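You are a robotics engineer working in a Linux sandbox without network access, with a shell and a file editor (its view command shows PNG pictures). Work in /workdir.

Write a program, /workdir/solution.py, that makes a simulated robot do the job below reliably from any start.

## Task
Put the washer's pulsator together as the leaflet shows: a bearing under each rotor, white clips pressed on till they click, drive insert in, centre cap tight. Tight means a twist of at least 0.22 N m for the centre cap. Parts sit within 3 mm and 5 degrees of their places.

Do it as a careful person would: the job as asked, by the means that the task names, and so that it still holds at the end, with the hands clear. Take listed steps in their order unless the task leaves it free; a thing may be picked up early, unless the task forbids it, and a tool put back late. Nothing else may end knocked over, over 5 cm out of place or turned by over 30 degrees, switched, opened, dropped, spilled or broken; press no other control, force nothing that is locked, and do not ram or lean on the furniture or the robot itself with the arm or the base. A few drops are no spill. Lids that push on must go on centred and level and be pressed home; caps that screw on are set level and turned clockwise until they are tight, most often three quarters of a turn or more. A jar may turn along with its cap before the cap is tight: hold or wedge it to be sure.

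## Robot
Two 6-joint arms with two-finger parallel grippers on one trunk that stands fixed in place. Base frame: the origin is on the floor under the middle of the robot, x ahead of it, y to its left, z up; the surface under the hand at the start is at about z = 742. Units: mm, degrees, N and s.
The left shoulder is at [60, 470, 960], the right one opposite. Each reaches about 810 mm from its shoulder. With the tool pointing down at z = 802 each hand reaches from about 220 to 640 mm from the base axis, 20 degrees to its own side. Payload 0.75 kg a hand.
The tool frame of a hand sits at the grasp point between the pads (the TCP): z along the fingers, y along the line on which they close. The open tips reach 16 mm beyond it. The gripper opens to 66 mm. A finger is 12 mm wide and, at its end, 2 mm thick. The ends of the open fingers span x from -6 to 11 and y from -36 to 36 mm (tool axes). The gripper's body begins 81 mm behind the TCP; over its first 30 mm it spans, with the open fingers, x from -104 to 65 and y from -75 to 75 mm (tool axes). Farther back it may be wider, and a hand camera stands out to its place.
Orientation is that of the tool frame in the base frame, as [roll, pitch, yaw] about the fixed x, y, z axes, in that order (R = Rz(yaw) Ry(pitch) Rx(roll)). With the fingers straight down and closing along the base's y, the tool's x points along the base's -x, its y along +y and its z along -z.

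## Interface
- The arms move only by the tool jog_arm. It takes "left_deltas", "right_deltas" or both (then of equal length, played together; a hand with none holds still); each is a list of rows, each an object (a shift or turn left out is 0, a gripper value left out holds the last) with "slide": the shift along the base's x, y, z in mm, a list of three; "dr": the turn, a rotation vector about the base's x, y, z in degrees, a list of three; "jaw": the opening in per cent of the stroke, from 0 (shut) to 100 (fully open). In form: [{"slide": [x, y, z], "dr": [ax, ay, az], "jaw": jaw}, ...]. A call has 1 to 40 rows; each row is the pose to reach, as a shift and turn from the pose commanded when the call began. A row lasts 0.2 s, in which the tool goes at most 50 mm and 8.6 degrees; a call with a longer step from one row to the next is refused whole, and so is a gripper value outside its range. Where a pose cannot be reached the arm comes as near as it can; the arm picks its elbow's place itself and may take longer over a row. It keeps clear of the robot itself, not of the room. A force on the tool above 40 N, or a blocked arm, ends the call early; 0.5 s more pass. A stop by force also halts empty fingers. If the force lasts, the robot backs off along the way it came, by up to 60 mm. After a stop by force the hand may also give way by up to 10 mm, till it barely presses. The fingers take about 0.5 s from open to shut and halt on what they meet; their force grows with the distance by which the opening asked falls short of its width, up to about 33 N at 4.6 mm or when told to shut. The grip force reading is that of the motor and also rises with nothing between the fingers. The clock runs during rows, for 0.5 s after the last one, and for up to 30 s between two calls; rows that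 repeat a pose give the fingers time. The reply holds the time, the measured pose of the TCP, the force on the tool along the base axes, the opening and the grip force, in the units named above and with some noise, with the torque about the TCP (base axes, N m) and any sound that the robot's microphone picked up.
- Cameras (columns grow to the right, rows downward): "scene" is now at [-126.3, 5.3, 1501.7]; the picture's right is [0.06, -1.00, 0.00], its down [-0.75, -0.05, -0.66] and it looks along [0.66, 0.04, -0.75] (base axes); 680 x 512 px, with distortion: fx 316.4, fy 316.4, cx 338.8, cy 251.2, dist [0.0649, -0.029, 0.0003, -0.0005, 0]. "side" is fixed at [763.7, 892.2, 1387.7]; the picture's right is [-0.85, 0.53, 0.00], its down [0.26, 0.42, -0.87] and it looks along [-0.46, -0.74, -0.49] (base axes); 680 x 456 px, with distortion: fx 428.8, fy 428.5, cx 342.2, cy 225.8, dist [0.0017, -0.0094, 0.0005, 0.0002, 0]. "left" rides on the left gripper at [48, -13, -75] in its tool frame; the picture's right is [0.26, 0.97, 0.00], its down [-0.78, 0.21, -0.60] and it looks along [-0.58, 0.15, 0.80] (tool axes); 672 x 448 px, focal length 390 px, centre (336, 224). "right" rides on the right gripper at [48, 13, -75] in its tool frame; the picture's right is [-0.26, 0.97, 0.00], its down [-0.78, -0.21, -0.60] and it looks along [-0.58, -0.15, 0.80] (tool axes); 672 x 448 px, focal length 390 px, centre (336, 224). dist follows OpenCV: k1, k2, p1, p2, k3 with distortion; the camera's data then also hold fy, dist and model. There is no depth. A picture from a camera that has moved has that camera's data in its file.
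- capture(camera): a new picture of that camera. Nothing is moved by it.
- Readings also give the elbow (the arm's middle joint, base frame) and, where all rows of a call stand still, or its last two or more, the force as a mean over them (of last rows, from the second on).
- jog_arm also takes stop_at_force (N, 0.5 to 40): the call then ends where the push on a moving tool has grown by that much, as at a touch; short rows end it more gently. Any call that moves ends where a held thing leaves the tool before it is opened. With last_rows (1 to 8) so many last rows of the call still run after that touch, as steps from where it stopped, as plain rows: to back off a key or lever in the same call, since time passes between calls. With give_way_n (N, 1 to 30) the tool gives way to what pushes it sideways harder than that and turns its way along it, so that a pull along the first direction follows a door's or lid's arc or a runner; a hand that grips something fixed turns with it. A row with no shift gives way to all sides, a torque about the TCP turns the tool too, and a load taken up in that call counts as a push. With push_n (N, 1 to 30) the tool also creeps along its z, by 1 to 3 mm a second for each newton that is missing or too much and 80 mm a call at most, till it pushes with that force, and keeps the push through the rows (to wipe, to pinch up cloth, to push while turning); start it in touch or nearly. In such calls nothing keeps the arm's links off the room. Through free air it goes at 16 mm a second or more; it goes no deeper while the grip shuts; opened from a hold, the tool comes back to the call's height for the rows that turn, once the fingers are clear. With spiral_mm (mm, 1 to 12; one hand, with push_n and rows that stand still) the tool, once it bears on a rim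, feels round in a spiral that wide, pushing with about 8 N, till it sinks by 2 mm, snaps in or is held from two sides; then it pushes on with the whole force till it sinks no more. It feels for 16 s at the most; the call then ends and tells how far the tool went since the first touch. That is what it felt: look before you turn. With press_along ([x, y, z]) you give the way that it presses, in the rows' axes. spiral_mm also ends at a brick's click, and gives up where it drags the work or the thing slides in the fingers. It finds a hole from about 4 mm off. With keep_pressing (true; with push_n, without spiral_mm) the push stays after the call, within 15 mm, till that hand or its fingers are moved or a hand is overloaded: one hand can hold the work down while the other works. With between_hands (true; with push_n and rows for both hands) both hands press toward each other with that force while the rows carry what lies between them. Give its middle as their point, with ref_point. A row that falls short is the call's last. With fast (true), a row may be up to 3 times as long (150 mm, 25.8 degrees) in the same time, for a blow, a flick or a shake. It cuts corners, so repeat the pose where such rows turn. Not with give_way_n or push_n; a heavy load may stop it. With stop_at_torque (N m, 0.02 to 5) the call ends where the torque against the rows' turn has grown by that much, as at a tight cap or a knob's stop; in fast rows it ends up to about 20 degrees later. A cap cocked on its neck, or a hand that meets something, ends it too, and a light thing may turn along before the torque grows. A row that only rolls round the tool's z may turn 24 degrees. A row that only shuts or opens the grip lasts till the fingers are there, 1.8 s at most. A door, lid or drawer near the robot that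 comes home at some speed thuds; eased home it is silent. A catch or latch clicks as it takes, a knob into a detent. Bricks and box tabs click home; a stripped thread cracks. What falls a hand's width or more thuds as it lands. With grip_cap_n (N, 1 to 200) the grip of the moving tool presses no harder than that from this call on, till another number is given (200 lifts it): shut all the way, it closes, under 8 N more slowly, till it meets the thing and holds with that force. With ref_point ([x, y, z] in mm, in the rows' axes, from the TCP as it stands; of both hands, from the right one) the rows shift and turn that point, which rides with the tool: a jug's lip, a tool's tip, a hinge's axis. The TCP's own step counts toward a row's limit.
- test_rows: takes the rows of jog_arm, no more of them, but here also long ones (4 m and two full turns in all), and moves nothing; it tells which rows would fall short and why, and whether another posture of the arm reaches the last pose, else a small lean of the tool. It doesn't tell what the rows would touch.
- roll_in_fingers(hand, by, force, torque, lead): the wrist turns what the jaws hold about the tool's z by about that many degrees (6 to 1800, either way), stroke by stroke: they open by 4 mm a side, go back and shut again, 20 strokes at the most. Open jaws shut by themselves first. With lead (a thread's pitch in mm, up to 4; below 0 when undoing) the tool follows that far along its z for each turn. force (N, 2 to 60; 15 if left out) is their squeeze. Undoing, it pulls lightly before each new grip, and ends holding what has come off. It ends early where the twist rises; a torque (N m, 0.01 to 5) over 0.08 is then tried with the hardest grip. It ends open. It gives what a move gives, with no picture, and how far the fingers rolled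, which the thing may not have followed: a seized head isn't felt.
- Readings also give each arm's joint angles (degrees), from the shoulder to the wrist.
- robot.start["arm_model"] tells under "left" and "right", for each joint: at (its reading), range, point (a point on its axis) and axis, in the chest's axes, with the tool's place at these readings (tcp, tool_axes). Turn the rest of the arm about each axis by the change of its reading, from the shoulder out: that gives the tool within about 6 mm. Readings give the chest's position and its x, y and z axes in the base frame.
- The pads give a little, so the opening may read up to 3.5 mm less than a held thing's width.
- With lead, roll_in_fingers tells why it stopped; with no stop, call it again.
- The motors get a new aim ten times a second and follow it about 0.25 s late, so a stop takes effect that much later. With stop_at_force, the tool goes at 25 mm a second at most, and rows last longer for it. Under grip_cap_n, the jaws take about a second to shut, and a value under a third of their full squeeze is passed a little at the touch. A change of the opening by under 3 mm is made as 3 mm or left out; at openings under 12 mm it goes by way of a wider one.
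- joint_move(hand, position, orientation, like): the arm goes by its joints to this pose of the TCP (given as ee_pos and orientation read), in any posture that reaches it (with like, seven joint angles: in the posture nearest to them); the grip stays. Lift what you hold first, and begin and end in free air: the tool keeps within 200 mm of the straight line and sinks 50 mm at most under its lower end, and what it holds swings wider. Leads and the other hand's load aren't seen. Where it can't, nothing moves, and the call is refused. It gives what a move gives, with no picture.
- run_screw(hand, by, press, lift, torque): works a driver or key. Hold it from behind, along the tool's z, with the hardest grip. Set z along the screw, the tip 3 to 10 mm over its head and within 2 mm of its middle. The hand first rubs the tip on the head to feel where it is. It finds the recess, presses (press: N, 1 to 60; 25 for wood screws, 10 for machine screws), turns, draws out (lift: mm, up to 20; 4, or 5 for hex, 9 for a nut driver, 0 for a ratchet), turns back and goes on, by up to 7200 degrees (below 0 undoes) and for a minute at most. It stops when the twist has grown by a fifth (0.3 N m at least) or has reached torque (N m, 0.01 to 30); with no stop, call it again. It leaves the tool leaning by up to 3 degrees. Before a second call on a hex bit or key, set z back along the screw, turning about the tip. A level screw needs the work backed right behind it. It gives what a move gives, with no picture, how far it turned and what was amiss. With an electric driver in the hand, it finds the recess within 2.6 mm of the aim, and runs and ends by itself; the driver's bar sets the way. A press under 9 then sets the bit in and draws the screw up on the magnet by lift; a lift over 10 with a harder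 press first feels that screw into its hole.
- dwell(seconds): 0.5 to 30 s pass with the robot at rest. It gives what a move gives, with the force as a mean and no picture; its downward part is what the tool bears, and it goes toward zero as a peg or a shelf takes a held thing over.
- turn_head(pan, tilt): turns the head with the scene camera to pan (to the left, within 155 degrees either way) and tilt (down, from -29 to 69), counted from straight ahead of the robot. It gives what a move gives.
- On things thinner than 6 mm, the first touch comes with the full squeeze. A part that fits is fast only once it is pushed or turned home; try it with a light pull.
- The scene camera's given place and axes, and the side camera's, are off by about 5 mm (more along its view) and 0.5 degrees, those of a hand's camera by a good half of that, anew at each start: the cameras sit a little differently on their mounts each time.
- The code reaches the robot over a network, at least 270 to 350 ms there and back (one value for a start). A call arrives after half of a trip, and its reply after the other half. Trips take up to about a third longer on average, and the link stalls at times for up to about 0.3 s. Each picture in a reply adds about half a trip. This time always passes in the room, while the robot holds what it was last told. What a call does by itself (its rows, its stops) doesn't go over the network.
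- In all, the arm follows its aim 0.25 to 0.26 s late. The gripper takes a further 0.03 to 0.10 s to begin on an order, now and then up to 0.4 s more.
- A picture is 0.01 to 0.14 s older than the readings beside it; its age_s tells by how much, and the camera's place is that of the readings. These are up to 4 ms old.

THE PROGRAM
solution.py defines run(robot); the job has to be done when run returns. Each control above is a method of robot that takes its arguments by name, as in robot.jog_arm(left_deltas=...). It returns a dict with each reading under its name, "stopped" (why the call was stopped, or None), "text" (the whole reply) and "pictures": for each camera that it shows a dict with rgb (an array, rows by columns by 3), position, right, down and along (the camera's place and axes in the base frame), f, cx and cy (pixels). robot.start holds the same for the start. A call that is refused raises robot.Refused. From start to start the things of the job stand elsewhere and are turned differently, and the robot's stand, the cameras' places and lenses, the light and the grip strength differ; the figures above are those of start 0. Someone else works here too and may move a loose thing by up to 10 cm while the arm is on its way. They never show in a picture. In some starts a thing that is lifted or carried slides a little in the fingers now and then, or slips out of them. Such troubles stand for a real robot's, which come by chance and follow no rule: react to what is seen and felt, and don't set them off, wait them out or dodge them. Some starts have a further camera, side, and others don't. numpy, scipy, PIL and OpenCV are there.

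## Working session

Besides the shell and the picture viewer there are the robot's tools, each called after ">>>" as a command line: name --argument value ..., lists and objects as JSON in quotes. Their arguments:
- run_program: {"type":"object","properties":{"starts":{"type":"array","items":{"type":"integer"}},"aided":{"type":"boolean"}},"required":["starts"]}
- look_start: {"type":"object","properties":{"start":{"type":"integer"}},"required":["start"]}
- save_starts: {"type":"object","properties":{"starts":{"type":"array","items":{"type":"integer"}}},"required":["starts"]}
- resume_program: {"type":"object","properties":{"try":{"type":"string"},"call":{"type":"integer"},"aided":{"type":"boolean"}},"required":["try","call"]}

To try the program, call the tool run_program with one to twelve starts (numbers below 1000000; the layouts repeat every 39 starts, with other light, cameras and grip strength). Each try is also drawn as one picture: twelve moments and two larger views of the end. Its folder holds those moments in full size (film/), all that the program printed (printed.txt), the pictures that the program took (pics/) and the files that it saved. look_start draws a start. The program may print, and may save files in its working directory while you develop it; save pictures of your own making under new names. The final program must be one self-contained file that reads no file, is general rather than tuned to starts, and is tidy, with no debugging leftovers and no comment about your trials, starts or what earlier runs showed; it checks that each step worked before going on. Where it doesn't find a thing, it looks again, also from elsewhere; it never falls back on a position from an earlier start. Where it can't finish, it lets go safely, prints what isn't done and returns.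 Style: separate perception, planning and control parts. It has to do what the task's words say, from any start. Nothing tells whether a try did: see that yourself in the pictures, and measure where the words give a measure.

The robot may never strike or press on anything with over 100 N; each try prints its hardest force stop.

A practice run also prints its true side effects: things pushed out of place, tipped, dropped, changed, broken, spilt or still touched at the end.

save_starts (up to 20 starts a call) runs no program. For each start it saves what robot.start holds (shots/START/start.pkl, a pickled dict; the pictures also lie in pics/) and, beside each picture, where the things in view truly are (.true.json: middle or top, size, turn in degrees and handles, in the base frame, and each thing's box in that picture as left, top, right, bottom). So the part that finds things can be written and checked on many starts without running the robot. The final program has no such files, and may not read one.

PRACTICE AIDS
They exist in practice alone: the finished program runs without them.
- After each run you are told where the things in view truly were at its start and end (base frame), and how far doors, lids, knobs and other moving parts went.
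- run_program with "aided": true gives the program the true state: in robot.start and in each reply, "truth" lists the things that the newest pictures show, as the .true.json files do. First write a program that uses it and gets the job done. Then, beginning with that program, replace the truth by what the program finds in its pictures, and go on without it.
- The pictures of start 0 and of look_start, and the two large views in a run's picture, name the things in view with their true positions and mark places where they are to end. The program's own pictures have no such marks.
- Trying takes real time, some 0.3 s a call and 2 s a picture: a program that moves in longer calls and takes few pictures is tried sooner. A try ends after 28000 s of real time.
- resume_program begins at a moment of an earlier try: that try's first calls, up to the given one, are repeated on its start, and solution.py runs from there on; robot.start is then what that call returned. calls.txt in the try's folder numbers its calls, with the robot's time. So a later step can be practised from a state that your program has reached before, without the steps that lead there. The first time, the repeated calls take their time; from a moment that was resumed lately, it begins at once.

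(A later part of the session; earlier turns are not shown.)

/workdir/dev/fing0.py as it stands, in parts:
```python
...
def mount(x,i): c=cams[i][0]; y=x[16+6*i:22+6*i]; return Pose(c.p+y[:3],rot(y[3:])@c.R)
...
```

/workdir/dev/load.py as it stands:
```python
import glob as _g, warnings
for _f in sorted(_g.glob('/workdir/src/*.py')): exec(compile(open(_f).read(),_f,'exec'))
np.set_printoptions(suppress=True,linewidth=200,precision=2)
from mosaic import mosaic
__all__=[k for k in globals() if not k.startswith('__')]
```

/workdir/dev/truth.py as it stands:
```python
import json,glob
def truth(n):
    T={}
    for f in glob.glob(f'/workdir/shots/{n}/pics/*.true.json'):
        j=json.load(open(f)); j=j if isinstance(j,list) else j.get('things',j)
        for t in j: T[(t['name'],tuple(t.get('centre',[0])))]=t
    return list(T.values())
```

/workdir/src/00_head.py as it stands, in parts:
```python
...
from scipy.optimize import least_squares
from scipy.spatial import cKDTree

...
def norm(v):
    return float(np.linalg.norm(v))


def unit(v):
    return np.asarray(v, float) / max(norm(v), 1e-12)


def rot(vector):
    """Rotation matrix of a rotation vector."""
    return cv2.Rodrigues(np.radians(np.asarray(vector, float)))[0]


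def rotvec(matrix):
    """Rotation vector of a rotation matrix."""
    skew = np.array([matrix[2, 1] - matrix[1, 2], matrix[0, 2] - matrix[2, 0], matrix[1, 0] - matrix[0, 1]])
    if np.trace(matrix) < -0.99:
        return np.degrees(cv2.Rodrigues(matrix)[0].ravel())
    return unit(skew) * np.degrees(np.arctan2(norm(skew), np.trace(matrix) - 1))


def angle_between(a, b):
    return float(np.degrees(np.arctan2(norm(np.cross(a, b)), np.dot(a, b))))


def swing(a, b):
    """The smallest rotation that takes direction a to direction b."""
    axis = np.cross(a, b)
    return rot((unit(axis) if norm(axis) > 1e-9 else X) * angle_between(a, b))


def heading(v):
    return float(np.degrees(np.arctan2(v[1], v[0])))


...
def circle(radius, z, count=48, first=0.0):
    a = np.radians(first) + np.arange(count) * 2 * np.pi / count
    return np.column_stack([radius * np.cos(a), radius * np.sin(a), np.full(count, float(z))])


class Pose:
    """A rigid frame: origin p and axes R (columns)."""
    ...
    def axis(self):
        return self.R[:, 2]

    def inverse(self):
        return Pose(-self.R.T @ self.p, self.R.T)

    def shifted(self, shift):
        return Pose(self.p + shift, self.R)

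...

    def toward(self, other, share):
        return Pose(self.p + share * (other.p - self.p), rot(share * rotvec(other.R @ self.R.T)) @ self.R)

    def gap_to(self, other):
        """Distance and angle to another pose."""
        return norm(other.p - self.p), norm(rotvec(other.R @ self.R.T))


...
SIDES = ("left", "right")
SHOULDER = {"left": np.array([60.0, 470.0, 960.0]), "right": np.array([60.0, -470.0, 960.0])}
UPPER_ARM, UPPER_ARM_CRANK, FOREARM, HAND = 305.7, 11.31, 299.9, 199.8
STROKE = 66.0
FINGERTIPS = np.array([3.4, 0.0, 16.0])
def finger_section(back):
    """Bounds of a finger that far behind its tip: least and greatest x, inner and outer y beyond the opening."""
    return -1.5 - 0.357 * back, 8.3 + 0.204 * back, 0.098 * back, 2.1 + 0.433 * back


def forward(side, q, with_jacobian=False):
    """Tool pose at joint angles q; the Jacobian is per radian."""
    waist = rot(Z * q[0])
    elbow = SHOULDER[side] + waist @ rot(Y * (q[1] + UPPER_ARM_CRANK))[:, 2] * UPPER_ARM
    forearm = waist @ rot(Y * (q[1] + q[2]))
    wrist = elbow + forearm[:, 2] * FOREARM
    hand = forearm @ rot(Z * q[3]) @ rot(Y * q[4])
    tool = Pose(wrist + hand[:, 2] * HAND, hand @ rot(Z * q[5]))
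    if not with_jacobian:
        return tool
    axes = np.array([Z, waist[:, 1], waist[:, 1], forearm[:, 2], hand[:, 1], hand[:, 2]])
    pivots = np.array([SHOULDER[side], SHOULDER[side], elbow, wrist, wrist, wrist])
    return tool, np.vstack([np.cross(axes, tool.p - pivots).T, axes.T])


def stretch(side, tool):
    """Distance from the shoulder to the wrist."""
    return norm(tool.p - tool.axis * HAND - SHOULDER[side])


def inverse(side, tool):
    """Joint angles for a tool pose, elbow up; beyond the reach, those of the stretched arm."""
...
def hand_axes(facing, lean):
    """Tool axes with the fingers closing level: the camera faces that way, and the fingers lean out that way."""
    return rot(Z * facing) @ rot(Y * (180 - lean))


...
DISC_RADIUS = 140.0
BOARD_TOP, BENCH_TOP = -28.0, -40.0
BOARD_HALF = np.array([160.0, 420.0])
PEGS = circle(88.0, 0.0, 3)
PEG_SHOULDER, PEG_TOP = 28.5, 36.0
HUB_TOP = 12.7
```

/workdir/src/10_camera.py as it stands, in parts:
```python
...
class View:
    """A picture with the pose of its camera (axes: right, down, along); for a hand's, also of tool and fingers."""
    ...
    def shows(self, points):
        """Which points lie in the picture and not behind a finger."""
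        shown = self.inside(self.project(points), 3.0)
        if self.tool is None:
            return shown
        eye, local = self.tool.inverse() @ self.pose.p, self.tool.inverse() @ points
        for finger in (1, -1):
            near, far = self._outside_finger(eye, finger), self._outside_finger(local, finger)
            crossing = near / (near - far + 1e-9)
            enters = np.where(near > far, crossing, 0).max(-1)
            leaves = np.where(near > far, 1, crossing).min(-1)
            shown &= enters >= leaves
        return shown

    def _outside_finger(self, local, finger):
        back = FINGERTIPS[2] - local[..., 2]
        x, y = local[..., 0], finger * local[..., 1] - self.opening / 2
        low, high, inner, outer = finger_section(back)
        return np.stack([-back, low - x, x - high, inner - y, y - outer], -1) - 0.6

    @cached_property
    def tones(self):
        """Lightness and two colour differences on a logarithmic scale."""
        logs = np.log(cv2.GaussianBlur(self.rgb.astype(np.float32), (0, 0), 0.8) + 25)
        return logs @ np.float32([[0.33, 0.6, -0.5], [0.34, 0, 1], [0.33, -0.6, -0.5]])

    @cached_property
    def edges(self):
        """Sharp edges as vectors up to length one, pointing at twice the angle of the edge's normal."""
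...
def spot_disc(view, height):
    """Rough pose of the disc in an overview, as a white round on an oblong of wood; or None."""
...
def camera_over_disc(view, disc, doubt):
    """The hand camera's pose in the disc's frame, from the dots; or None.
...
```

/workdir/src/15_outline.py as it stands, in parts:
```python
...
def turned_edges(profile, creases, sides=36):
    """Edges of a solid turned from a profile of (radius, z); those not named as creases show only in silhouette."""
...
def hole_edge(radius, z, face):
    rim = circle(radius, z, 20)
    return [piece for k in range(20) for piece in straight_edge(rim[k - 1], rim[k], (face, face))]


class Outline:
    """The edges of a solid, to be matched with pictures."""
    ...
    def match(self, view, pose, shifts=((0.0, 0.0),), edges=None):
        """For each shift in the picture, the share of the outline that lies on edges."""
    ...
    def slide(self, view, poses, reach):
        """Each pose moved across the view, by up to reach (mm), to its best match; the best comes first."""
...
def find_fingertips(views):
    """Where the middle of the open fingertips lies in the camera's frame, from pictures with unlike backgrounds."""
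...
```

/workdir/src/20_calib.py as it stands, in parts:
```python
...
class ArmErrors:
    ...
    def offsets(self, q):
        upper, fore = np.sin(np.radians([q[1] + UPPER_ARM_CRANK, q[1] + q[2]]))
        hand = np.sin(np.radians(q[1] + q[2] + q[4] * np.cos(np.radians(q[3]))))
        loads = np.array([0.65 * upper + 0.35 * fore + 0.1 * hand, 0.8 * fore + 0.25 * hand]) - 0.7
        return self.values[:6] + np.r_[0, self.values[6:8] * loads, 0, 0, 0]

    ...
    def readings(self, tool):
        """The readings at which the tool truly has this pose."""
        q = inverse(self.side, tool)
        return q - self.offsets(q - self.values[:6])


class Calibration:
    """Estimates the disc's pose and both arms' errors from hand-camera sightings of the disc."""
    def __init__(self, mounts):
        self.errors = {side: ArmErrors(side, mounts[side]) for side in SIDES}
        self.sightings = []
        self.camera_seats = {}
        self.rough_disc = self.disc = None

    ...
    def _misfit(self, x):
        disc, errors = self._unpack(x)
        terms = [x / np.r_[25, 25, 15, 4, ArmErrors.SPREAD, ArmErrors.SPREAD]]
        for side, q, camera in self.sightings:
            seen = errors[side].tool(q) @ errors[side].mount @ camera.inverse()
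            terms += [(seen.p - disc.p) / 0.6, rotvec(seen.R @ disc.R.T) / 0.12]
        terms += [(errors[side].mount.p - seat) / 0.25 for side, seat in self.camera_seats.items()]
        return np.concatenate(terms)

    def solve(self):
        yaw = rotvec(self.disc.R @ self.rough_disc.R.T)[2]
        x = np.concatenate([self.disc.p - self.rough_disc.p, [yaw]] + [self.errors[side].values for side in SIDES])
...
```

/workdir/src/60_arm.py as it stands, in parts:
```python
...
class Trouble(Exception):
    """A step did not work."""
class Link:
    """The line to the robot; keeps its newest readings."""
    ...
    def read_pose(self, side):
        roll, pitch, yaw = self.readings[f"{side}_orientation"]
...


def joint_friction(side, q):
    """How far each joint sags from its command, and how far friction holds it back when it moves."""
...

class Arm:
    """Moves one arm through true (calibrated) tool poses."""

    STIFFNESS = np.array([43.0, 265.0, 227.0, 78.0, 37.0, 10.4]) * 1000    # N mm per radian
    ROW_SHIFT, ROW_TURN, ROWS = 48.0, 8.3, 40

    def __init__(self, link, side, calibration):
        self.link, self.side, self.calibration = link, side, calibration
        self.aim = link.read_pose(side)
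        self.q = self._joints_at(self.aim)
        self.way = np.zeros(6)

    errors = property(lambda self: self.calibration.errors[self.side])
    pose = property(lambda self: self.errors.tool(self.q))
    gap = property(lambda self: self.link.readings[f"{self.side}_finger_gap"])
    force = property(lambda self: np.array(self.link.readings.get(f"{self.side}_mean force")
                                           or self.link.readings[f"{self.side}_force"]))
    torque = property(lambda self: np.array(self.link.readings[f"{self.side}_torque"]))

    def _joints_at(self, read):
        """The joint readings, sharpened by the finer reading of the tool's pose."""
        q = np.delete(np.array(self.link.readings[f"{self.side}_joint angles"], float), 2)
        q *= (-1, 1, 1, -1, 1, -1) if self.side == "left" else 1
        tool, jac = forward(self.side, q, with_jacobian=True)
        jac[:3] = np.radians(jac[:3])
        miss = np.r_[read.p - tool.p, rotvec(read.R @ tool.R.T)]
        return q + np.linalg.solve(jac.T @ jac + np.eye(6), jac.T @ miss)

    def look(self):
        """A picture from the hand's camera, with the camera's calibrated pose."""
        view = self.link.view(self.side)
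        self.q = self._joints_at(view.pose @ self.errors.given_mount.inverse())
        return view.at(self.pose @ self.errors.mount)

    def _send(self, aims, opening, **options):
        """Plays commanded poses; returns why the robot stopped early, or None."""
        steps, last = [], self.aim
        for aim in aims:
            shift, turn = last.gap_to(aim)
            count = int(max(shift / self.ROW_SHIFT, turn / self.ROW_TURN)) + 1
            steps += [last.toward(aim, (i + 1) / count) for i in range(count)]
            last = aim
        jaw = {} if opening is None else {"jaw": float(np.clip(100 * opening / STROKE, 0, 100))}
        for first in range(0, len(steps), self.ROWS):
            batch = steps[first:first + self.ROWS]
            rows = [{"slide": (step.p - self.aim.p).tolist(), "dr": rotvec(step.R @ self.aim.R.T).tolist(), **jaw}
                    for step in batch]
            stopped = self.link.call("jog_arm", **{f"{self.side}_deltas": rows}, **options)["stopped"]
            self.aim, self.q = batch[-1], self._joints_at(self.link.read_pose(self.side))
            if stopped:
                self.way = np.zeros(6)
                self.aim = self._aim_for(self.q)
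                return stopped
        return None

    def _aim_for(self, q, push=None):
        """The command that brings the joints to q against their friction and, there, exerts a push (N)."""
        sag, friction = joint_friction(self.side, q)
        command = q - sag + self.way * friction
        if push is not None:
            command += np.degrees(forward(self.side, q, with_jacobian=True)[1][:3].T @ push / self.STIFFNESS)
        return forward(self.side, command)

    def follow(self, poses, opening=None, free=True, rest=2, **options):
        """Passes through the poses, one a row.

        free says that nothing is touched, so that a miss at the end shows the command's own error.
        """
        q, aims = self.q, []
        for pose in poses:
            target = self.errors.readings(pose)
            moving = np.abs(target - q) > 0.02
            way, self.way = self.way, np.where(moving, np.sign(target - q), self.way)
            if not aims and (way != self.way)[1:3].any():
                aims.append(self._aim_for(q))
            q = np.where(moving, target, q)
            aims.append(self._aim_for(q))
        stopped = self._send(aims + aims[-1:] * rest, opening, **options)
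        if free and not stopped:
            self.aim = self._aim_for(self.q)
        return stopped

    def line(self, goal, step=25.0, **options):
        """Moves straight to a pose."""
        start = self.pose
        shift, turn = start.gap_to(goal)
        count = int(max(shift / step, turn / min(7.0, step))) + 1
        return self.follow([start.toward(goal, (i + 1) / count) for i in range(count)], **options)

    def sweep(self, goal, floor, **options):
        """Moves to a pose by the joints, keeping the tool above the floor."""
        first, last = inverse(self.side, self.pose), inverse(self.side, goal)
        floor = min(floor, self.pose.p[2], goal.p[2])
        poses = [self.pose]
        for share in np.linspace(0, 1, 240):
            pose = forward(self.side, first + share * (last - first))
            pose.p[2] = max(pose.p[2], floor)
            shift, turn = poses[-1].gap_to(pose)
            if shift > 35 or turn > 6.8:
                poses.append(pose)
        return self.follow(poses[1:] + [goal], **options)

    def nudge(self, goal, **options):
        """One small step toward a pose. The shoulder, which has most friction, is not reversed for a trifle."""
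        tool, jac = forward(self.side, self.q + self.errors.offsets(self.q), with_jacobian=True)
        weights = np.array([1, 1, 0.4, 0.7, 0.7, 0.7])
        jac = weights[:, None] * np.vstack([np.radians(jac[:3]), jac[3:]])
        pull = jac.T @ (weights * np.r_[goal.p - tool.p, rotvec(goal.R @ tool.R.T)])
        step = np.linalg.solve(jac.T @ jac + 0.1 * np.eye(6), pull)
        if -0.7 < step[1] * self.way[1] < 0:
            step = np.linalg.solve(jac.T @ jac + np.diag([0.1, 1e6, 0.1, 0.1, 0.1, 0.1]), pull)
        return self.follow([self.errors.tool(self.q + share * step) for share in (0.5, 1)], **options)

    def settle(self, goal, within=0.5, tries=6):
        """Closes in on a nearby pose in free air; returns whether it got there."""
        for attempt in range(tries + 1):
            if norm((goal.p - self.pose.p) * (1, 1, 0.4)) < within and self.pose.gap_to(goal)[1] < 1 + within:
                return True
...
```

```bash
cd /workdir && python - <<'EOF'
s=open('src/00_head.py').read()
s=s.replace("from scipy.spatial import cKDTree","from scipy.spatial import ConvexHull, cKDTree")
s=s.replace('''def forward(side''','''def outside_finger(points, finger, opening):
    """How far points of the tool's frame lie outside each of the five faces of a finger (1 or -1)."""
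    back = FINGERTIPS[2] - points[..., 2]
    x, y = points[..., 0], finger * points[..., 1] - opening / 2
    low, high, inner, outer = finger_section(back)
    return np.stack([-back, low - x, x - high, inner - y, y - outer], -1)


def forward(side''',1)
s=s.replace('''    def toward(self''','''    def spun(self, angle):
        """Turned about its own axis."""
        return Pose(self.p, self.R @ rot(Z * angle))

    def toward(self''',1)
s+='''

def ground_level(points, margin=0.0):
    """Height of bench, board or disc under points of the disc's frame."""
    level = np.where((np.abs(points[..., :2]) < BOARD_HALF + margin).all(-1), BOARD_TOP, BENCH_TOP)
    return np.where(np.hypot(points[..., 0], points[..., 1]) < DISC_RADIUS + margin, 0.0, level)
'''
open('src/00_head.py','w').write(s)
s=open('src/10_camera.py').read()
a=s.index('    def _outside_finger'); b=s.index('    @cached_property')
s=s[:a]+s[b:]
s=s.replace("near, far = self._outside_finger(eye, finger), self._outside_finger(local, finger)","near, far = (outside_finger(end, finger, self.opening) - 0.6 for end in (eye, local))")
open('src/10_camera.py','w').write(s)
s=open('src/20_calib.py').read()
s=s.replace("self.camera_seats = {}","self.fingertips = {}")
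s=s.replace("terms += [(errors[side].mount.p - seat) / 0.25 for side, seat in self.camera_seats.items()]","terms += [(errors[side].mount @ seen - FINGERTIPS) / 0.12 for side, seen in self.fingertips.items()]")
open('src/20_calib.py','w').write(s)
s=open('src/60_arm.py').read()
s=s[:s.index('class Arm:')]+'''class Arm:
    """Moves one arm through true (calibrated) tool poses, leading its joints by their sag and friction."""

    STIFFNESS = np.array([43.0, 265.0, 227.0, 78.0, 37.0, 10.4]) * 1000    # N mm per radian
    ROW_SHIFT, ROW_TURN, ROWS = 48.0, 8.3, 40

    def __init__(self, link, side, calibration):
        self.link, self.side, self.calibration = link, side, calibration
        self.q = self._joints_at(link.read_pose(side))
        self._start_afresh()

    errors = property(lambda self: self.calibration.errors[self.side])
    pose = property(lambda self: self.errors.tool(self.q))
    target = property(lambda self: self.errors.tool(self.planned))
    opening = property(lambda self: self.link.readings[f"{self.side}_finger_gap"])
    force = property(lambda self: np.array(self.link.readings.get(f"{self.side}_mean force")
                                           or self.link.readings[f"{self.side}_force"]))
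    torque = property(lambda self: np.array(self.link.readings[f"{self.side}_torque"]))

    def _start_afresh(self):
        """Guesses the command from the readings; the next free move corrects the guess in full."""
        self.planned = self.turning_point = self.q
        self.way = np.zeros(6)
        self.aim = self._aim_for(self.q)
        self.trim_gain = 1.0

    def _joints_at(self, read):
        """The joint readings, sharpened by the finer reading of the tool's pose."""
        q = np.delete(np.array(self.link.readings[f"{self.side}_joint angles"], float), 2)
        q *= (-1, 1, 1, -1, 1, -1) if self.side == "left" else 1
        tool, jac = forward(self.side, q, with_jacobian=True)
        jac[:3] = np.radians(jac[:3])
        miss = np.r_[read.p - tool.p, rotvec(read.R @ tool.R.T)]
        return q + np.linalg.solve(jac.T @ jac + np.eye(6), jac.T @ miss)

    def look(self):
        """A picture from the hand's camera, with the camera's calibrated pose."""
        view = self.link.view(self.side)
        self.q = self._joints_at(view.pose @ self.errors.given_mount.inverse())
        return View(view.picture, self.pose @ self.errors.mount, self.pose, self.opening)

    def _send(self, aims, opening=None, **options):
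        """Plays commanded poses."""
        steps, last = [], self.aim
        for aim in aims:
            shift, turn = last.gap_to(aim)
            count = int(max(shift / self.ROW_SHIFT, turn / self.ROW_TURN)) + 1
            steps += [last.toward(aim, (i + 1) / count) for i in range(count)]
            last = aim
        jaw = {} if opening is None else {"jaw": float(np.clip(100 * opening / STROKE, 0, 100))}
        for first in range(0, len(steps), self.ROWS):
            batch = steps[first:first + self.ROWS]
            rows = [{"slide": (step.p - self.aim.p).tolist(), "dr": rotvec(step.R @ self.aim.R.T).tolist(), **jaw}
                    for step in batch]
            stopped = self.link.call("jog_arm", **{f"{self.side}_deltas": rows}, **options)["stopped"]
            self.aim, self.q = batch[-1], self._joints_at(self.link.read_pose(self.side))
            if stopped:
                self._start_afresh()
                raise Trouble(f"the {self.side} arm stopped: {stopped}")

    def _aim_for(self, q, push=np.zeros(3)):
        """The command that brings the joints to q against their friction and, there, exerts a push (N)."""
        sag, friction = joint_friction(self.side, q)
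        tool, jac = forward(self.side, q + self.errors.offsets(q), with_jacobian=True)
        wind = np.degrees(jac.T @ np.r_[push, np.cross(tool.R @ FINGERTIPS, push)] / self.STIFFNESS)
        return forward(self.side, q - sag + self.way * friction + wind)

    def follow(self, poses, opening=None, trim=np.eye(3), rest=2, push=np.zeros(3), **options):
        """Passes through the poses, one a row.

        trim projects the miss at the end onto the directions in which nothing holds the tool up:
        in those, the miss is the command's own error, and later moves make up for it.
        """
        aims = []
        for pose in poses:
            q = self.errors.readings(pose)
            travel, way = q - self.turning_point, self.way
            self.way = np.where(np.abs(travel) > 0.2 * joint_friction(self.side, q)[1], np.sign(travel), way)
            self.turning_point = np.where(travel * self.way > 0, q, self.turning_point)
            if (way != self.way)[1:3].any() and not aims:
                aims.append(self._aim_for(self.planned, push))
            aims.append(self._aim_for(q, push))
            self.planned = q
        self._send(aims + aims[-1:] * rest, opening, **options)
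        if trim is not None:
            self.aim = Pose(self.aim.p + self.trim_gain * trim @ (self.pose.p - self.target.p),
                            rot(self.trim_gain ** 2 * rotvec(self.pose.R @ self.target.R.T)) @ self.aim.R)
            self.trim_gain = max(0.4, 0.6 * self.trim_gain)

    def line(self, goal, step=20.0, **options):
        """Moves straight to a pose."""
        self.follow(straight_path(self.target, goal, step), **options)

    def creep(self, goal, step=3.0, give=4.0, **options):
        """Moves straight to a pose, a short step a call; returns False if the tool is held up on the way."""
        way = unit(goal.p - self.target.p)
        for pose in straight_path(self.target, goal, step):
            self.follow([pose], **options)
            if (pose.p - self.pose.p) @ way > give:
                return False
        return True

    def press(self, push, rows=3):
        """Builds up a push (N) at the present target."""
        aim = self._aim_for(self.planned, push)
        self._send([self.aim.toward(aim, (i + 1) / rows) for i in range(rows)] + [aim] * 2)

    def set_opening(self, opening, rest=1, **options):
        self._send([self.aim] * (1 + rest), opening, **options)
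'''
open('src/60_arm.py','w').write(s)
EOF
cat > src/25_parts.py <<'EOF'


# ---- The parts -----------------------------------------------------------------------

@dataclass(frozen=True, eq=False)
class Kind:
    """A kind of part. Its frame lies in its middle, with z up as it is fitted."""

    name: str
    radius: float
    height: float
    grip_width: float
    grip_level: float       # where along z the fingertips take it
    outline: Outline
    two_way: bool = False   # both ends are alike
    six_sided: bool = False


INSERT = Kind("drive insert", 11.0, 28.0, 19.0, 7.0, Outline(
    turned_edges([(9.6, -14), (11, -12.4), (11, 12.4), (9.6, 14)], (0, 1, 2, 3), sides=6)
    + hole_edge(5.1, 14, Z) + hole_edge(5.1, -14, -Z)), two_way=True, six_sided=True)
CAP = Kind("centre cap", 27.0, 31.0, 54.0, 0.0, Outline(
    turned_edges([(27, -15.5), (27, 11.2), (26.1, 14.5)], (0, 1, 2))))
BEARING = Kind("bearing", 13.0, 8.0, 26.0, -0.5, Outline(
    turned_edges([(13, -4), (13, 3.4), (12.7, 4)], (0, 2)) + hole_edge(5.7, 4, Z) + hole_edge(5.7, -4, -Z)),
    two_way=True)
ROTOR = Kind("rotor", 28.0, 22.0, 22.0, 3.0, Outline(
    turned_edges([(28, -11), (28, -8.8)], ()) + turned_edges([(11, -3), (11, 10.5)], (1,))[36:]
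    + hole_edge(5.55, 10.5, Z) + hole_edge(5.7, -11, -Z)))
CLIP = Kind("clip", 10.0, 13.0, 20.0, -0.5, Outline(
    turned_edges([(10, -6.5), (10, 5.5), (9.75, 6.4)], (0, 2)) + hole_edge(3.5, -6.5, -Z)))


@dataclass(eq=False)
class Part:
    kind: Kind
    pose: Pose

    def hull(self):
        """Points on its rims."""
        kind = self.kind
        return self.pose @ np.vstack([circle(kind.radius, -kind.height / 2, 18), circle(kind.radius, -3.0, 24),
                                      circle(kind.grip_width / 2, kind.height / 2, 18)])
EOF
cat > src/40_plan.py <<'EOF'


# ======================================================================================
# Planning
# ======================================================================================

HAND_CORNERS = np.array([(x, y * mirror, z) for mirror in (1, -1) for x, y, z in (
    (65, 35, -78), (30, 75, -81), (-35, 75, -81), (-104, 35, -103), (-104, 35, -145), (65, 35, -125),
    (35, 75, -125), (-35, 75, -125), (35, 35, -230), (-35, 35, -230))], float)
HAND_FACES = np.unique(ConvexHull(HAND_CORNERS).equations.round(4), axis=0)
TRAVEL_LEVEL = 85.0
STAND_OFF = 40.0


def straight_path(start, goal, step):
    shift, turn = start.gap_to(goal)
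    count = int(max(shift / step, turn / min(7.0, step)) - 0.01) + 1
    return [start.toward(goal, (i + 1) / count) for i in range(count)]


def fixed_obstacles():
    """Points of the disc's frame on disc, pegs, ribs, board's edge, and on what stands at the back of the bench."""
    along = np.arange(38.0, 136.0, 4.0)
    rib = np.vstack([np.column_stack([along, np.full(len(along), y), np.interp(along, (38, 115, 135), (6, 23, 14))])
                     for y in (-4, 4)])
    depth, width = BOARD_HALF
    edge = ([(x, y, BOARD_TOP) for x in (-depth, depth) for y in np.arange(-width, width, 5)]
            + [(x, y, BOARD_TOP) for y in (-width, width) for x in np.arange(-depth, depth, 5)])
    leaflet = [(238 + 0.4 * up, y, BENCH_TOP + up) for up in range(0, 281, 28) for y in range(-240, 241, 40)]
    laundry = [(x, y, BENCH_TOP + 65) for x in (240, 280, 320) for y in range(-600, 601, 40) if abs(y) > 250]
    return np.vstack([circle(DISC_RADIUS, 0.0, 160), circle(21, HUB_TOP, 24), edge, leaflet, laundry]
                     + [rib @ rot(Z * angle).T for angle in (60, 180, 300)]
                     + [peg + circle(4, z, 4) for peg in PEGS for z in (15, PEG_SHOULDER, PEG_TOP)])


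class Room:
    """What a hand has to keep clear of."""

    FIXED = fixed_obstacles()
    ROBOT = np.vstack([[(x, y, 835) for x in (130, 182) for y in range(-600, 601, 30)]]
                      + [SHOULDER[side] + circle(85, -60.0, 16) for side in SIDES])

    def __init__(self, disc, parts):
        self.disc, self.to_disc, self.parts = disc, disc.inverse(), parts
        self.points = np.vstack([disc @ self.FIXED, self.ROBOT] + [part.hull() for part in parts])

    def clearance(self, tool, opening):
        """Free space around the fingers and around the rest of the hand."""
        points = tool.inverse() @ self.points[((self.points - tool.p) ** 2).sum(1) < 250 ** 2]
        near = points[points[:, 2] > -81]
        near[:, 1] = np.abs(near[:, 1])
        fingers = outside_finger(near, 1, opening).max(1).min(initial=50)
        body = (points @ HAND_FACES[:, :3].T + HAND_FACES[:, 3]).max(1).min(initial=50)
        corners = self.to_disc @ (tool @ HAND_CORNERS)
        return fingers, min(body, (corners[:, 2] - ground_level(corners, 8.0)).min())

    def crowding(self, tool, opening):
        """Cost of a pose for its nearness to things."""
        fingers, body = self.clearance(tool, opening)
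        if fingers < 1.5 or body < 6:
            return np.inf
        return max(0, 6 - fingers) ** 2 / 10 + max(0, 20 - body) ** 2 / 150


def strain(side, tool, pressing=False):
    """Cost of a pose for its nearness to the ends of the arm's reach and of its joints."""
    reach = stretch(side, tool)
    if reach > 590:
        return np.inf
    q = inverse(side, tool)
    spare = np.array([((64 if pressing else 67.5) - q[1]) / 8, (168 - q[2]) / 25, (120 - abs(q[3])) / 50,
                      (q[4] - 16) / 20, (119 - q[4]) / 10, (166 - abs(q[5])) / 5, (590 - reach) / 35])
    return np.inf if spare.min() < 0 else float((np.maximum(1 - spare, 0) ** 2).sum())


def grip_on(kind, lean):
    """The tool's pose in the frame of a part that it holds with the fingers closing along y."""
    axes = hand_axes(0, lean)
    return Pose(Z * kind.grip_level - axes @ FINGERTIPS, axes)


def holds(room, side, kind, pose, spare, leans, pressing=False):
    """The cheapest way to hold a part at a pose, for each grip (lean, turn from the flats): its cost and spin."""
    best = {}
    for lean in leans:
        grip = grip_on(kind, lean)
        for spin in range(0, 360, 30 if kind.six_sided else 10):
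            tool = pose.spun(spin) @ grip
            if tool.axis[2] > -0.5:
                continue
            cost = strain(side, tool, pressing)
            if cost < np.inf:
                cost += strain(side, tool.shifted(Z * 50)) / 4 + room.crowding(tool, min(STROKE, kind.grip_width + spare))
                cost += 12 * tool.R[2, 1] ** 2
            key = (lean, spin % 60 if kind.six_sided else 0)
            if cost < best.get(key, (np.inf,))[0]:
                best[key] = (cost, spin)
    return best


@dataclass
class Transfer:
    """One pick and place: the tool's pose in the part's frame, and that frame at the start and the end."""

    cost: float
    side: str
    grip: Pose
    start: Pose
    end: Pose


LEANS = range(-45, 51, 5)


def plan_transfer(room, side, kind, start, end, leans=LEANS, pressing=False):
    """The cheapest transfer of a part by one arm, or None."""
    taking = holds(room, side, kind, start, 14, leans)
    leaving = holds(room, side, kind, end, 9, {lean for lean, _ in taking}, pressing)
    options = []
    for (lean, off_flats), (cost, end_spin) in leaving.items():
        if (lean, off_flats) in taking:
            more, spin = taking[lean, off_flats]
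            cost += more + ((lean + 12) / 35) ** 2 + off_flats / 15
            options.append(Transfer(cost, side, Pose().spun(spin) @ grip_on(kind, lean), start, end.spun(end_spin - spin)))
    return min(options, key=lambda option: option.cost, default=None)


def plan_view(room, side, point, distance, sight=None, near=None):
    """A pose from which the hand's camera sees a point, if it can along that line of sight; or None.

    near is a set of joint angles that it is to stay close to.
    """
    sight = -Z if sight is None else unit(sight)
    mirror = 1 if side == "right" else -1
    eye, along = np.array([48, 13 * mirror, -75]), unit([-0.5, -0.14 * mirror, 0.85])
    best = (np.inf, None)
    for facing in range(0, 360, 15):
        for lean in range(-65, 41, 15):
            axes = hand_axes(facing, lean)
            for farther in (0, 70, 140):
                tool = Pose(point - axes @ (eye + along * (distance + farther)), axes)
                cost = (angle_between(axes @ along, sight) / 20) ** 2 + farther / 50
                if cost < best[0] and (tool @ FINGERTIPS)[2] > room.disc.p[2] + 20:
                    cost += strain(side, tool) / 2
                    if near is not None:
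                        cost += norm(inverse(side, tool) - near) / 400
                    if cost < best[0] and min(room.clearance(tool, STROKE)) > 25:
                        best = (cost, tool)
    return best[1]


def plan_travel(room, side, start, goal):
    """Poses, one a row, that lead up from the start, across by the joints and down to the goal."""
    def raised(pose, more=0.0):
        pose = pose.shifted(Z * max(0, room.disc.p[2] + TRAVEL_LEVEL + more - (pose @ FINGERTIPS)[2]))
        wrist = pose.p - pose.axis * HAND - SHOULDER[side]
        return pose.shifted(-unit(wrist) * max(0, norm(wrist) - 594))

    high_start, high_goal = raised(start), raised(goal)
    first, last = inverse(side, high_start), inverse(side, high_goal)
    best = (-np.inf, None)
    for tuck in (0, 50, 100, 160):
        across = [high_start]
        for share in np.linspace(0, 1, int(np.abs(last - first).sum()) + 2):
            pose = forward(side, first + share * (last - first))
            bulge = tuck * np.sin(np.pi * share)
            pose = raised(pose.shifted(-rot(Z * heading(pose.p - SHOULDER[side]))[:, 0] * bulge), bulge / 2)
            shift, turn = across[-1].gap_to(pose)
            if shift > 28 or turn > 6.8:
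                across.append(pose)
        free = min((min(room.clearance(pose, STROKE)) for pose in across[1:]), default=50)
        if free > best[0] + 2:
            best = (free, across[1:])
        if free > 28:
            break
    return straight_path(start, high_start, 20) + best[1] + [high_goal] * 2 + straight_path(high_goal, goal, 15)
EOF
cat > dev/common.py <<'EOF'


import pickle, time
np.set_printoptions(suppress=True,linewidth=200,precision=2)
LOG=open('log.txt','w'); DUMP=open('D.pkl','wb'); G={'n':0,'truth':None,'t':0}
def log(*a): print(f"{G['n']:4d}",*[round(x,2) if isinstance(x,float) else x for x in a],file=LOG,flush=True)
def dump(**k): pickle.dump(dict(n=G['n'],**{a:(b.p,b.R) if isinstance(b,Pose) else b for a,b in k.items()}),DUMP); DUMP.flush()
def _wrap():
    call,look=Link.call,Arm.look
    def c(self,name,**k):
        G['n']+=1; r=call(self,name,**k)
        if name=='capture': G['truth']=r.get('truth')
        else:
            G['t']=r.get('t',G['t'])
            extra=[l for l in r['text'].split('\n') if l and not l.startswith(('left_','right_','chest','head','t:')) and 'joints allow' not in l]
            if extra: log('  !!',extra)
        return r
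    def l(self):
        v=look(self); v.n=G['n']
        dump(tag='look',side=self.side,q=self.q,pic={k:x for k,x in v.picture.items() if k!='rgb'},cam=v.pose,tool=v.tool,gap=v.opening,truth=G['truth'],disc=self.calibration.disc); return v
    Link.call,Arm.look=c,l
_wrap()
NAMES={'rotor bearing':BEARING,'small rotor':ROTOR,'rotor clip':CLIP,'drive insert':INSERT,'centre cap':CAP}
def true_near(kind,p):
    l=[t for t in G['truth'] or [] if NAMES.get(t['name']) is kind]
    if not l: return None
    t=min(l,key=lambda t:norm(t['centre']-p)); return t['centre'],t['yaw'],t.get('tilt',0),t['foot_top_z']
EOF
cat > dev/x8.py <<'EOF'
PARK={s:Pose(SHOULDER[s]*[1,1.12,1]+[190,0,10],hand_axes(0,0)) for s in SIDES}
LEVEL=np.diag([1.,1,0])
def run(robot):
    link=Link(robot)
    cal=Calibration({s:link.read_pose(s).inverse()@View(robot.start['pictures'][s]).pose for s in SIDES})
    arms={s:Arm(link,s,cal) for s in SIDES}
    for s in SIDES: arms[s].follow(plan_travel(Room(Pose([1500,0,850]),[]),s,arms[s].pose,PARK[s]))
    cal.rough_disc=cal.disc=spot_disc(link.view('scene'),780.); T=G['truth']; parts=[]; cur=[None]
    def room(but=None): return Room(cal.disc,[p for p in parts if p is not but])
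    def go(a,g,**k):
        if cur[0] not in (None,a): b=cur[0]; b.follow(plan_travel(room(),b.side,b.target,PARK[b.side]))
        cur[0]=a; a.follow(plan_travel(room(),a.side,a.target,g),**k)
    def sight(a,v,doubt=15,add=True):
        c=camera_over_disc(v,cal.disc,doubt)
        if c is None: log('no sighting'); return cal.disc
        d=v.pose@c.inverse(); log('sight',d.p-cal.disc.p,rotvec(d.R@cal.disc.R.T))
        if add: cal.sightings.append((a.side,a.q,c)); cal.solve()
        return d
    for s in SIDES:
        a=arms[s]; az=heading(cal.disc.p-SHOULDER[s]); V=[]
        for k,(daz,lean,dist) in enumerate([(-150,-15,330),(-150,-30,220),(-70,0,230),(0,15,260),(70,0,230),(150,-60,420),(150,-30,200)]):
            R=hand_axes(az+daz,lean); m=a.errors.mount
            g=Pose(cal.disc.p-R@m.axis*dist-R@m.p,R); g.p[2]=max(g.p[2],cal.disc.p[2]+90)
            while stretch(s,g)>580: g=g.shifted(-rot(Z*az)[:,0]*5)
            go(a,g,rest=3); v=a.look(); V.append(v); sight(a,v,60 if k<2 else 30)
        cal.fingertips[s]=find_fingertips(V); cal.solve(); log(cal.disc.p,cal.errors[s].values)
    b=[t for t in T if t['name']=='pulsator parts board'][0]; td=Pose(b['centre'][:2]+[b['foot_top_z'][0]+40],rot(Z*(b['yaw']+90))); log('true disc',td.p)
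    parts+=[Part(NAMES[t['name']],cal.disc@td.inverse()@Pose(t['centre'],rot(Z*(t['yaw']+30)))) for t in T if t['name'] in NAMES and not t.get('tilt')]
    def st(a,tag): log(tag,'miss',a.pose.p-a.target.p,rotvec(a.pose.R@a.target.R.T),'F',a.force,'T',a.torque,'gap',a.opening)
    def rel(ps,ref): d=ref.inverse()@ps; return np.r_[d.p,rotvec(d.R)]
    def inhand(a,kind,held):
        v=a.look(); e=v.tool@held; ps=kind.outline.fit([v],e,e,(1.5,.5,1.5,1,3,1),v.tool.R); log('inhand',ps.p-e.p,rotvec(ps.R@e.R.T),kind.outline.match(v,ps),'at',cal.disc.inverse()@ps.p,true_near(kind,ps.p)); dump(tag='fit',kind=kind.name,pose=ps,what='hand'); return v,v.tool.inverse()@ps
    def fetch(kind,seat,mouth):
        part=min((p for p in parts if p.kind is kind and norm((p.pose.p-cal.disc.p)[:2])>140),key=lambda p:abs(p.pose.p[0]-450))
        tr=min(filter(None,(plan_transfer(room(part),s,kind,part.pose,cal.disc@Pose(seat),pressing=kind is CLIP) for s in SIDES)),key=lambda t:t.cost); a=arms[tr.side]
        log('=====',kind.name,tr.side,tr.cost,'lean',np.degrees(np.arcsin(-tr.grip.R[2,0])))
        g=part.pose@tr.grip; go(a,g.shifted(-g.axis*STAND_OFF),opening=66,rest=3); v=a.look()
        e=part.pose; ps=kind.outline.fit([v],kind.outline.slide(v,[e],12)[0],e,(30,30,1.5,.1,.1,5 if kind.six_sided else .01)); log('seen',ps.p-e.p,kind.outline.match(v,ps))
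        if kind.outline.match(v,ps)[0]<.6: parts.remove(part); return fetch(kind,seat,mouth)
        g=ps@tr.grip; a.line(g.shifted(-g.axis*10),step=10,opening=kind.grip_width+14); a.creep(g,step=3.5); st(a,'at grip'); v=a.look()
        e=ps; ps=kind.outline.fit([v],e,e,(3,3,1,.1,.1,5 if kind.six_sided else .01)); log('seen',ps.p-e.p,kind.outline.match(v,ps)); dump(tag='fit',kind=kind.name,pose=ps,what='pre')
        a.set_opening(0,rest=2); st(a,'shut'); held=a.pose.inverse()@ps; held.p[1]=0; log('held',rel(held,tr.grip.inverse()))
        inhand(a,kind,held); a.line(a.target.shifted(Z*25),step=6); v,held=inhand(a,kind,held)
        end=cal.disc.inverse()@tr.end; up=mouth+kind.height/2-seat[2]
        go(a,cal.disc@end.shifted(Z*(up+12))@held.inverse()); v,held=inhand(a,kind,held); d=sight(a,v,add=False)
        at=lambda h:d@end.shifted(Z*h)@held.inverse()
        def where(tag): log(tag,'part',(d.inverse()@a.pose@held).p-end.p*[1,1,0]-Z*kind.height/2,'lag',a.pose.p-a.target.p,'F',a.force,'T',a.torque,a.opening)
        for h in (9,6,3,1): a.follow([at(up+h)]); where('above')
        for h in np.arange(up-2,-14,-3):
            a.follow([at(h)],trim=None); where('in')
            if (a.pose.p-a.target.p)[2]>4: break
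        part.pose=a.pose@held; inhand(a,kind,held)
        return a,part,held,where,d
    def leave(a,part):
        kind=part.kind; a.line(a.pose,trim=None); a.set_opening(kind.grip_width+9,rest=2); a.line(a.target.shifted(-a.pose.axis*20+Z*20),step=10); a.set_opening(66,rest=2); v=a.look()
        e=Pose(part.pose.p,swing(part.pose.axis,Z)@part.pose.R); ps=kind.outline.fit([v],e,e,(3,3,5,1,1,1)); d=sight(a,v,add=False); dump(tag='fit',kind=kind.name,pose=ps,what='done')
        log('left at',d.inverse()@ps.p-Z*kind.height/2,kind.outline.match(v,ps),true_near(kind,ps.p))
    def job(kind,seat,mouth):
        a,part,held,where,d=fetch(kind,np.array(seat,float),mouth)
        if kind is CLIP:
            a.line(a.pose,trim=None)
            for f in (5,10,15,20,25,30): a.press(-Z*f); where(f'press {f}')
            inhand(a,kind,held)
        if kind is INSERT:
            a.line(a.pose,trim=None)
            for f in (5,10): a.press(-Z*f); where(f'press {f}')
        if kind is CAP:
            leave(a,part); best=None
            for lean in range(-45,46,5):
                ok=np.array([strain(a.side,part.pose.spun(x)@grip_on(CAP,lean))<np.inf and room(part).crowding(part.pose.spun(x)@grip_on(CAP,lean),66)<np.inf for x in range(0,360,5)]*2)
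                for i in range(72):
                    n=0
                    while n<19 and ok[i+n]: n+=1
                    if best is None or n-abs(lean)/6>best[0]: best=(n-abs(lean)/6,lean,i*5,(n-1)*5)
            _,lean,lo,span=best; log('turn plan',best); c=Pose([*d.p[:2],part.pose.p[2]],swing(part.pose.axis,Z)@part.pose.R); tool=lambda x:c.spun(x)@grip_on(CAP,lean)
            go(a,tool(lo+span).shifted(Z*35)); a.line(tool(lo+span).shifted(Z*6),step=8); a.creep(tool(lo+span)); tot=0; done=False
            while tot<900 and not done:
                a.set_opening(0,rest=2); st(a,'shut')
                for x in np.arange(lo+span-10,lo-.1,-10):
                    a.follow([tool(x+5),tool(x)],trim=None,push=-Z*4); tot+=10; st(a,f'turn {tot}')
                    if abs(a.torque[2])>.5: done=True; break
                a.look(); log(true_near(CAP,c.p)); c.p[2]=(a.pose@grip_on(CAP,lean).inverse()).p[2]
                a.line(a.pose,trim=None); a.set_opening(66,rest=2)
                if not done: a.follow([tool(x) for x in np.arange(lo,lo+span+.1,5)])
        leave(a,part)
    for args in ((INSERT,(0,0,12),HUB_TOP),(CAP,(0,0,20),26),(BEARING,PEGS[1]+Z*4,PEG_TOP),(ROTOR,PEGS[1]+Z*19,PEG_TOP),(CLIP,PEGS[1]+Z*37,PEG_TOP)):
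        try: job(*args)
        except Trouble as e:
            log('TROUBLE',e); a=cur[0]; a.set_opening(66); a.line(a.pose.shifted(Z*60))
EOF
cat src/*.py dev/common.py dev/x8.py > solution.py; cd dev; cat > t_plan.py <<'EOF'
from load import *
from truth import truth
import time
NAMES={'rotor bearing':BEARING,'small rotor':ROTOR,'rotor clip':CLIP,'drive insert':INSERT,'centre cap':CAP}
for n in (10,22,36):
    T=truth(n); b=[t for t in T if t['name']=='pulsator parts board'][0]; td=Pose(b['centre'][:2]+[b['foot_top_z'][0]+40],rot(Z*(b['yaw']+90)))
    parts=[Part(NAMES[t['name']],Pose(t['centre'],rot(Z*(t['yaw']+30)))) for t in T if t['name'] in NAMES and not t.get('tilt')]
    for kind,seat in ((INSERT,(0,0,12)),(CAP,(0,0,20)),(BEARING,PEGS[1]+Z*4),(ROTOR,PEGS[1]+Z*19),(CLIP,PEGS[1]+Z*37)):
        part=min((p for p in parts if p.kind is kind),key=lambda p:abs(p.pose.p[0]-450)); t0=time.time()
        print(n,kind.name,[tr and (round(tr.cost,1),round(np.degrees(np.arcsin(-tr.grip.R[2,0])))) for tr in (plan_transfer(Room(td,[p for p in parts if p is not part]),s,kind,part.pose,td@Pose(seat),pressing=kind is CLIP) for s in SIDES)],round(time.time()-t0,2))
EOF
sed -i 's/(10,22,36)/(4,11,29,32,34,25)/' t_plan.py; python t_plan.py | sed 's/np.float64//g'
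```

```text
4 drive insert [((4.7), -45), ((1.1), 25)] 0.1
4 centre cap [None, ((0.1), -25)] 0.27
4 bearing [((0.0), -10), None] 0.35
4 rotor [((0.0), -10), None] 0.33
4 clip [((6.2), 50), ((0.6), -35)] 0.26
11 drive insert [None, ((0.5), -35)] 0.08
11 centre cap [None, ((0.4), -35)] 0.15
11 bearing [((0.0), -10), None] 0.42
11 rotor [((0.0), -10), None] 0.4
11 clip [None, ((1.1), -40)] 0.15
29 drive insert [None, ((0.2), -25)] 0.05
29 centre cap [None, ((0.1), -20)] 0.23
29 bearing [((0.0), -10), None] 0.39
29 rotor [((0.0), -10), None] 0.39
29 clip [None, ((0.3), -30)] 0.19
32 drive insert [None, ((0.0), -15)] 0.11Traceback (most recent call last):
  File "/workdir/dev/t_plan.py", line 9, in <module>
    part=min((p for p in parts if p.kind is kind),key=lambda p:abs(p.pose.p[0]-450)); t0=time.time()
ValueError: min() iterable argument is empty
```

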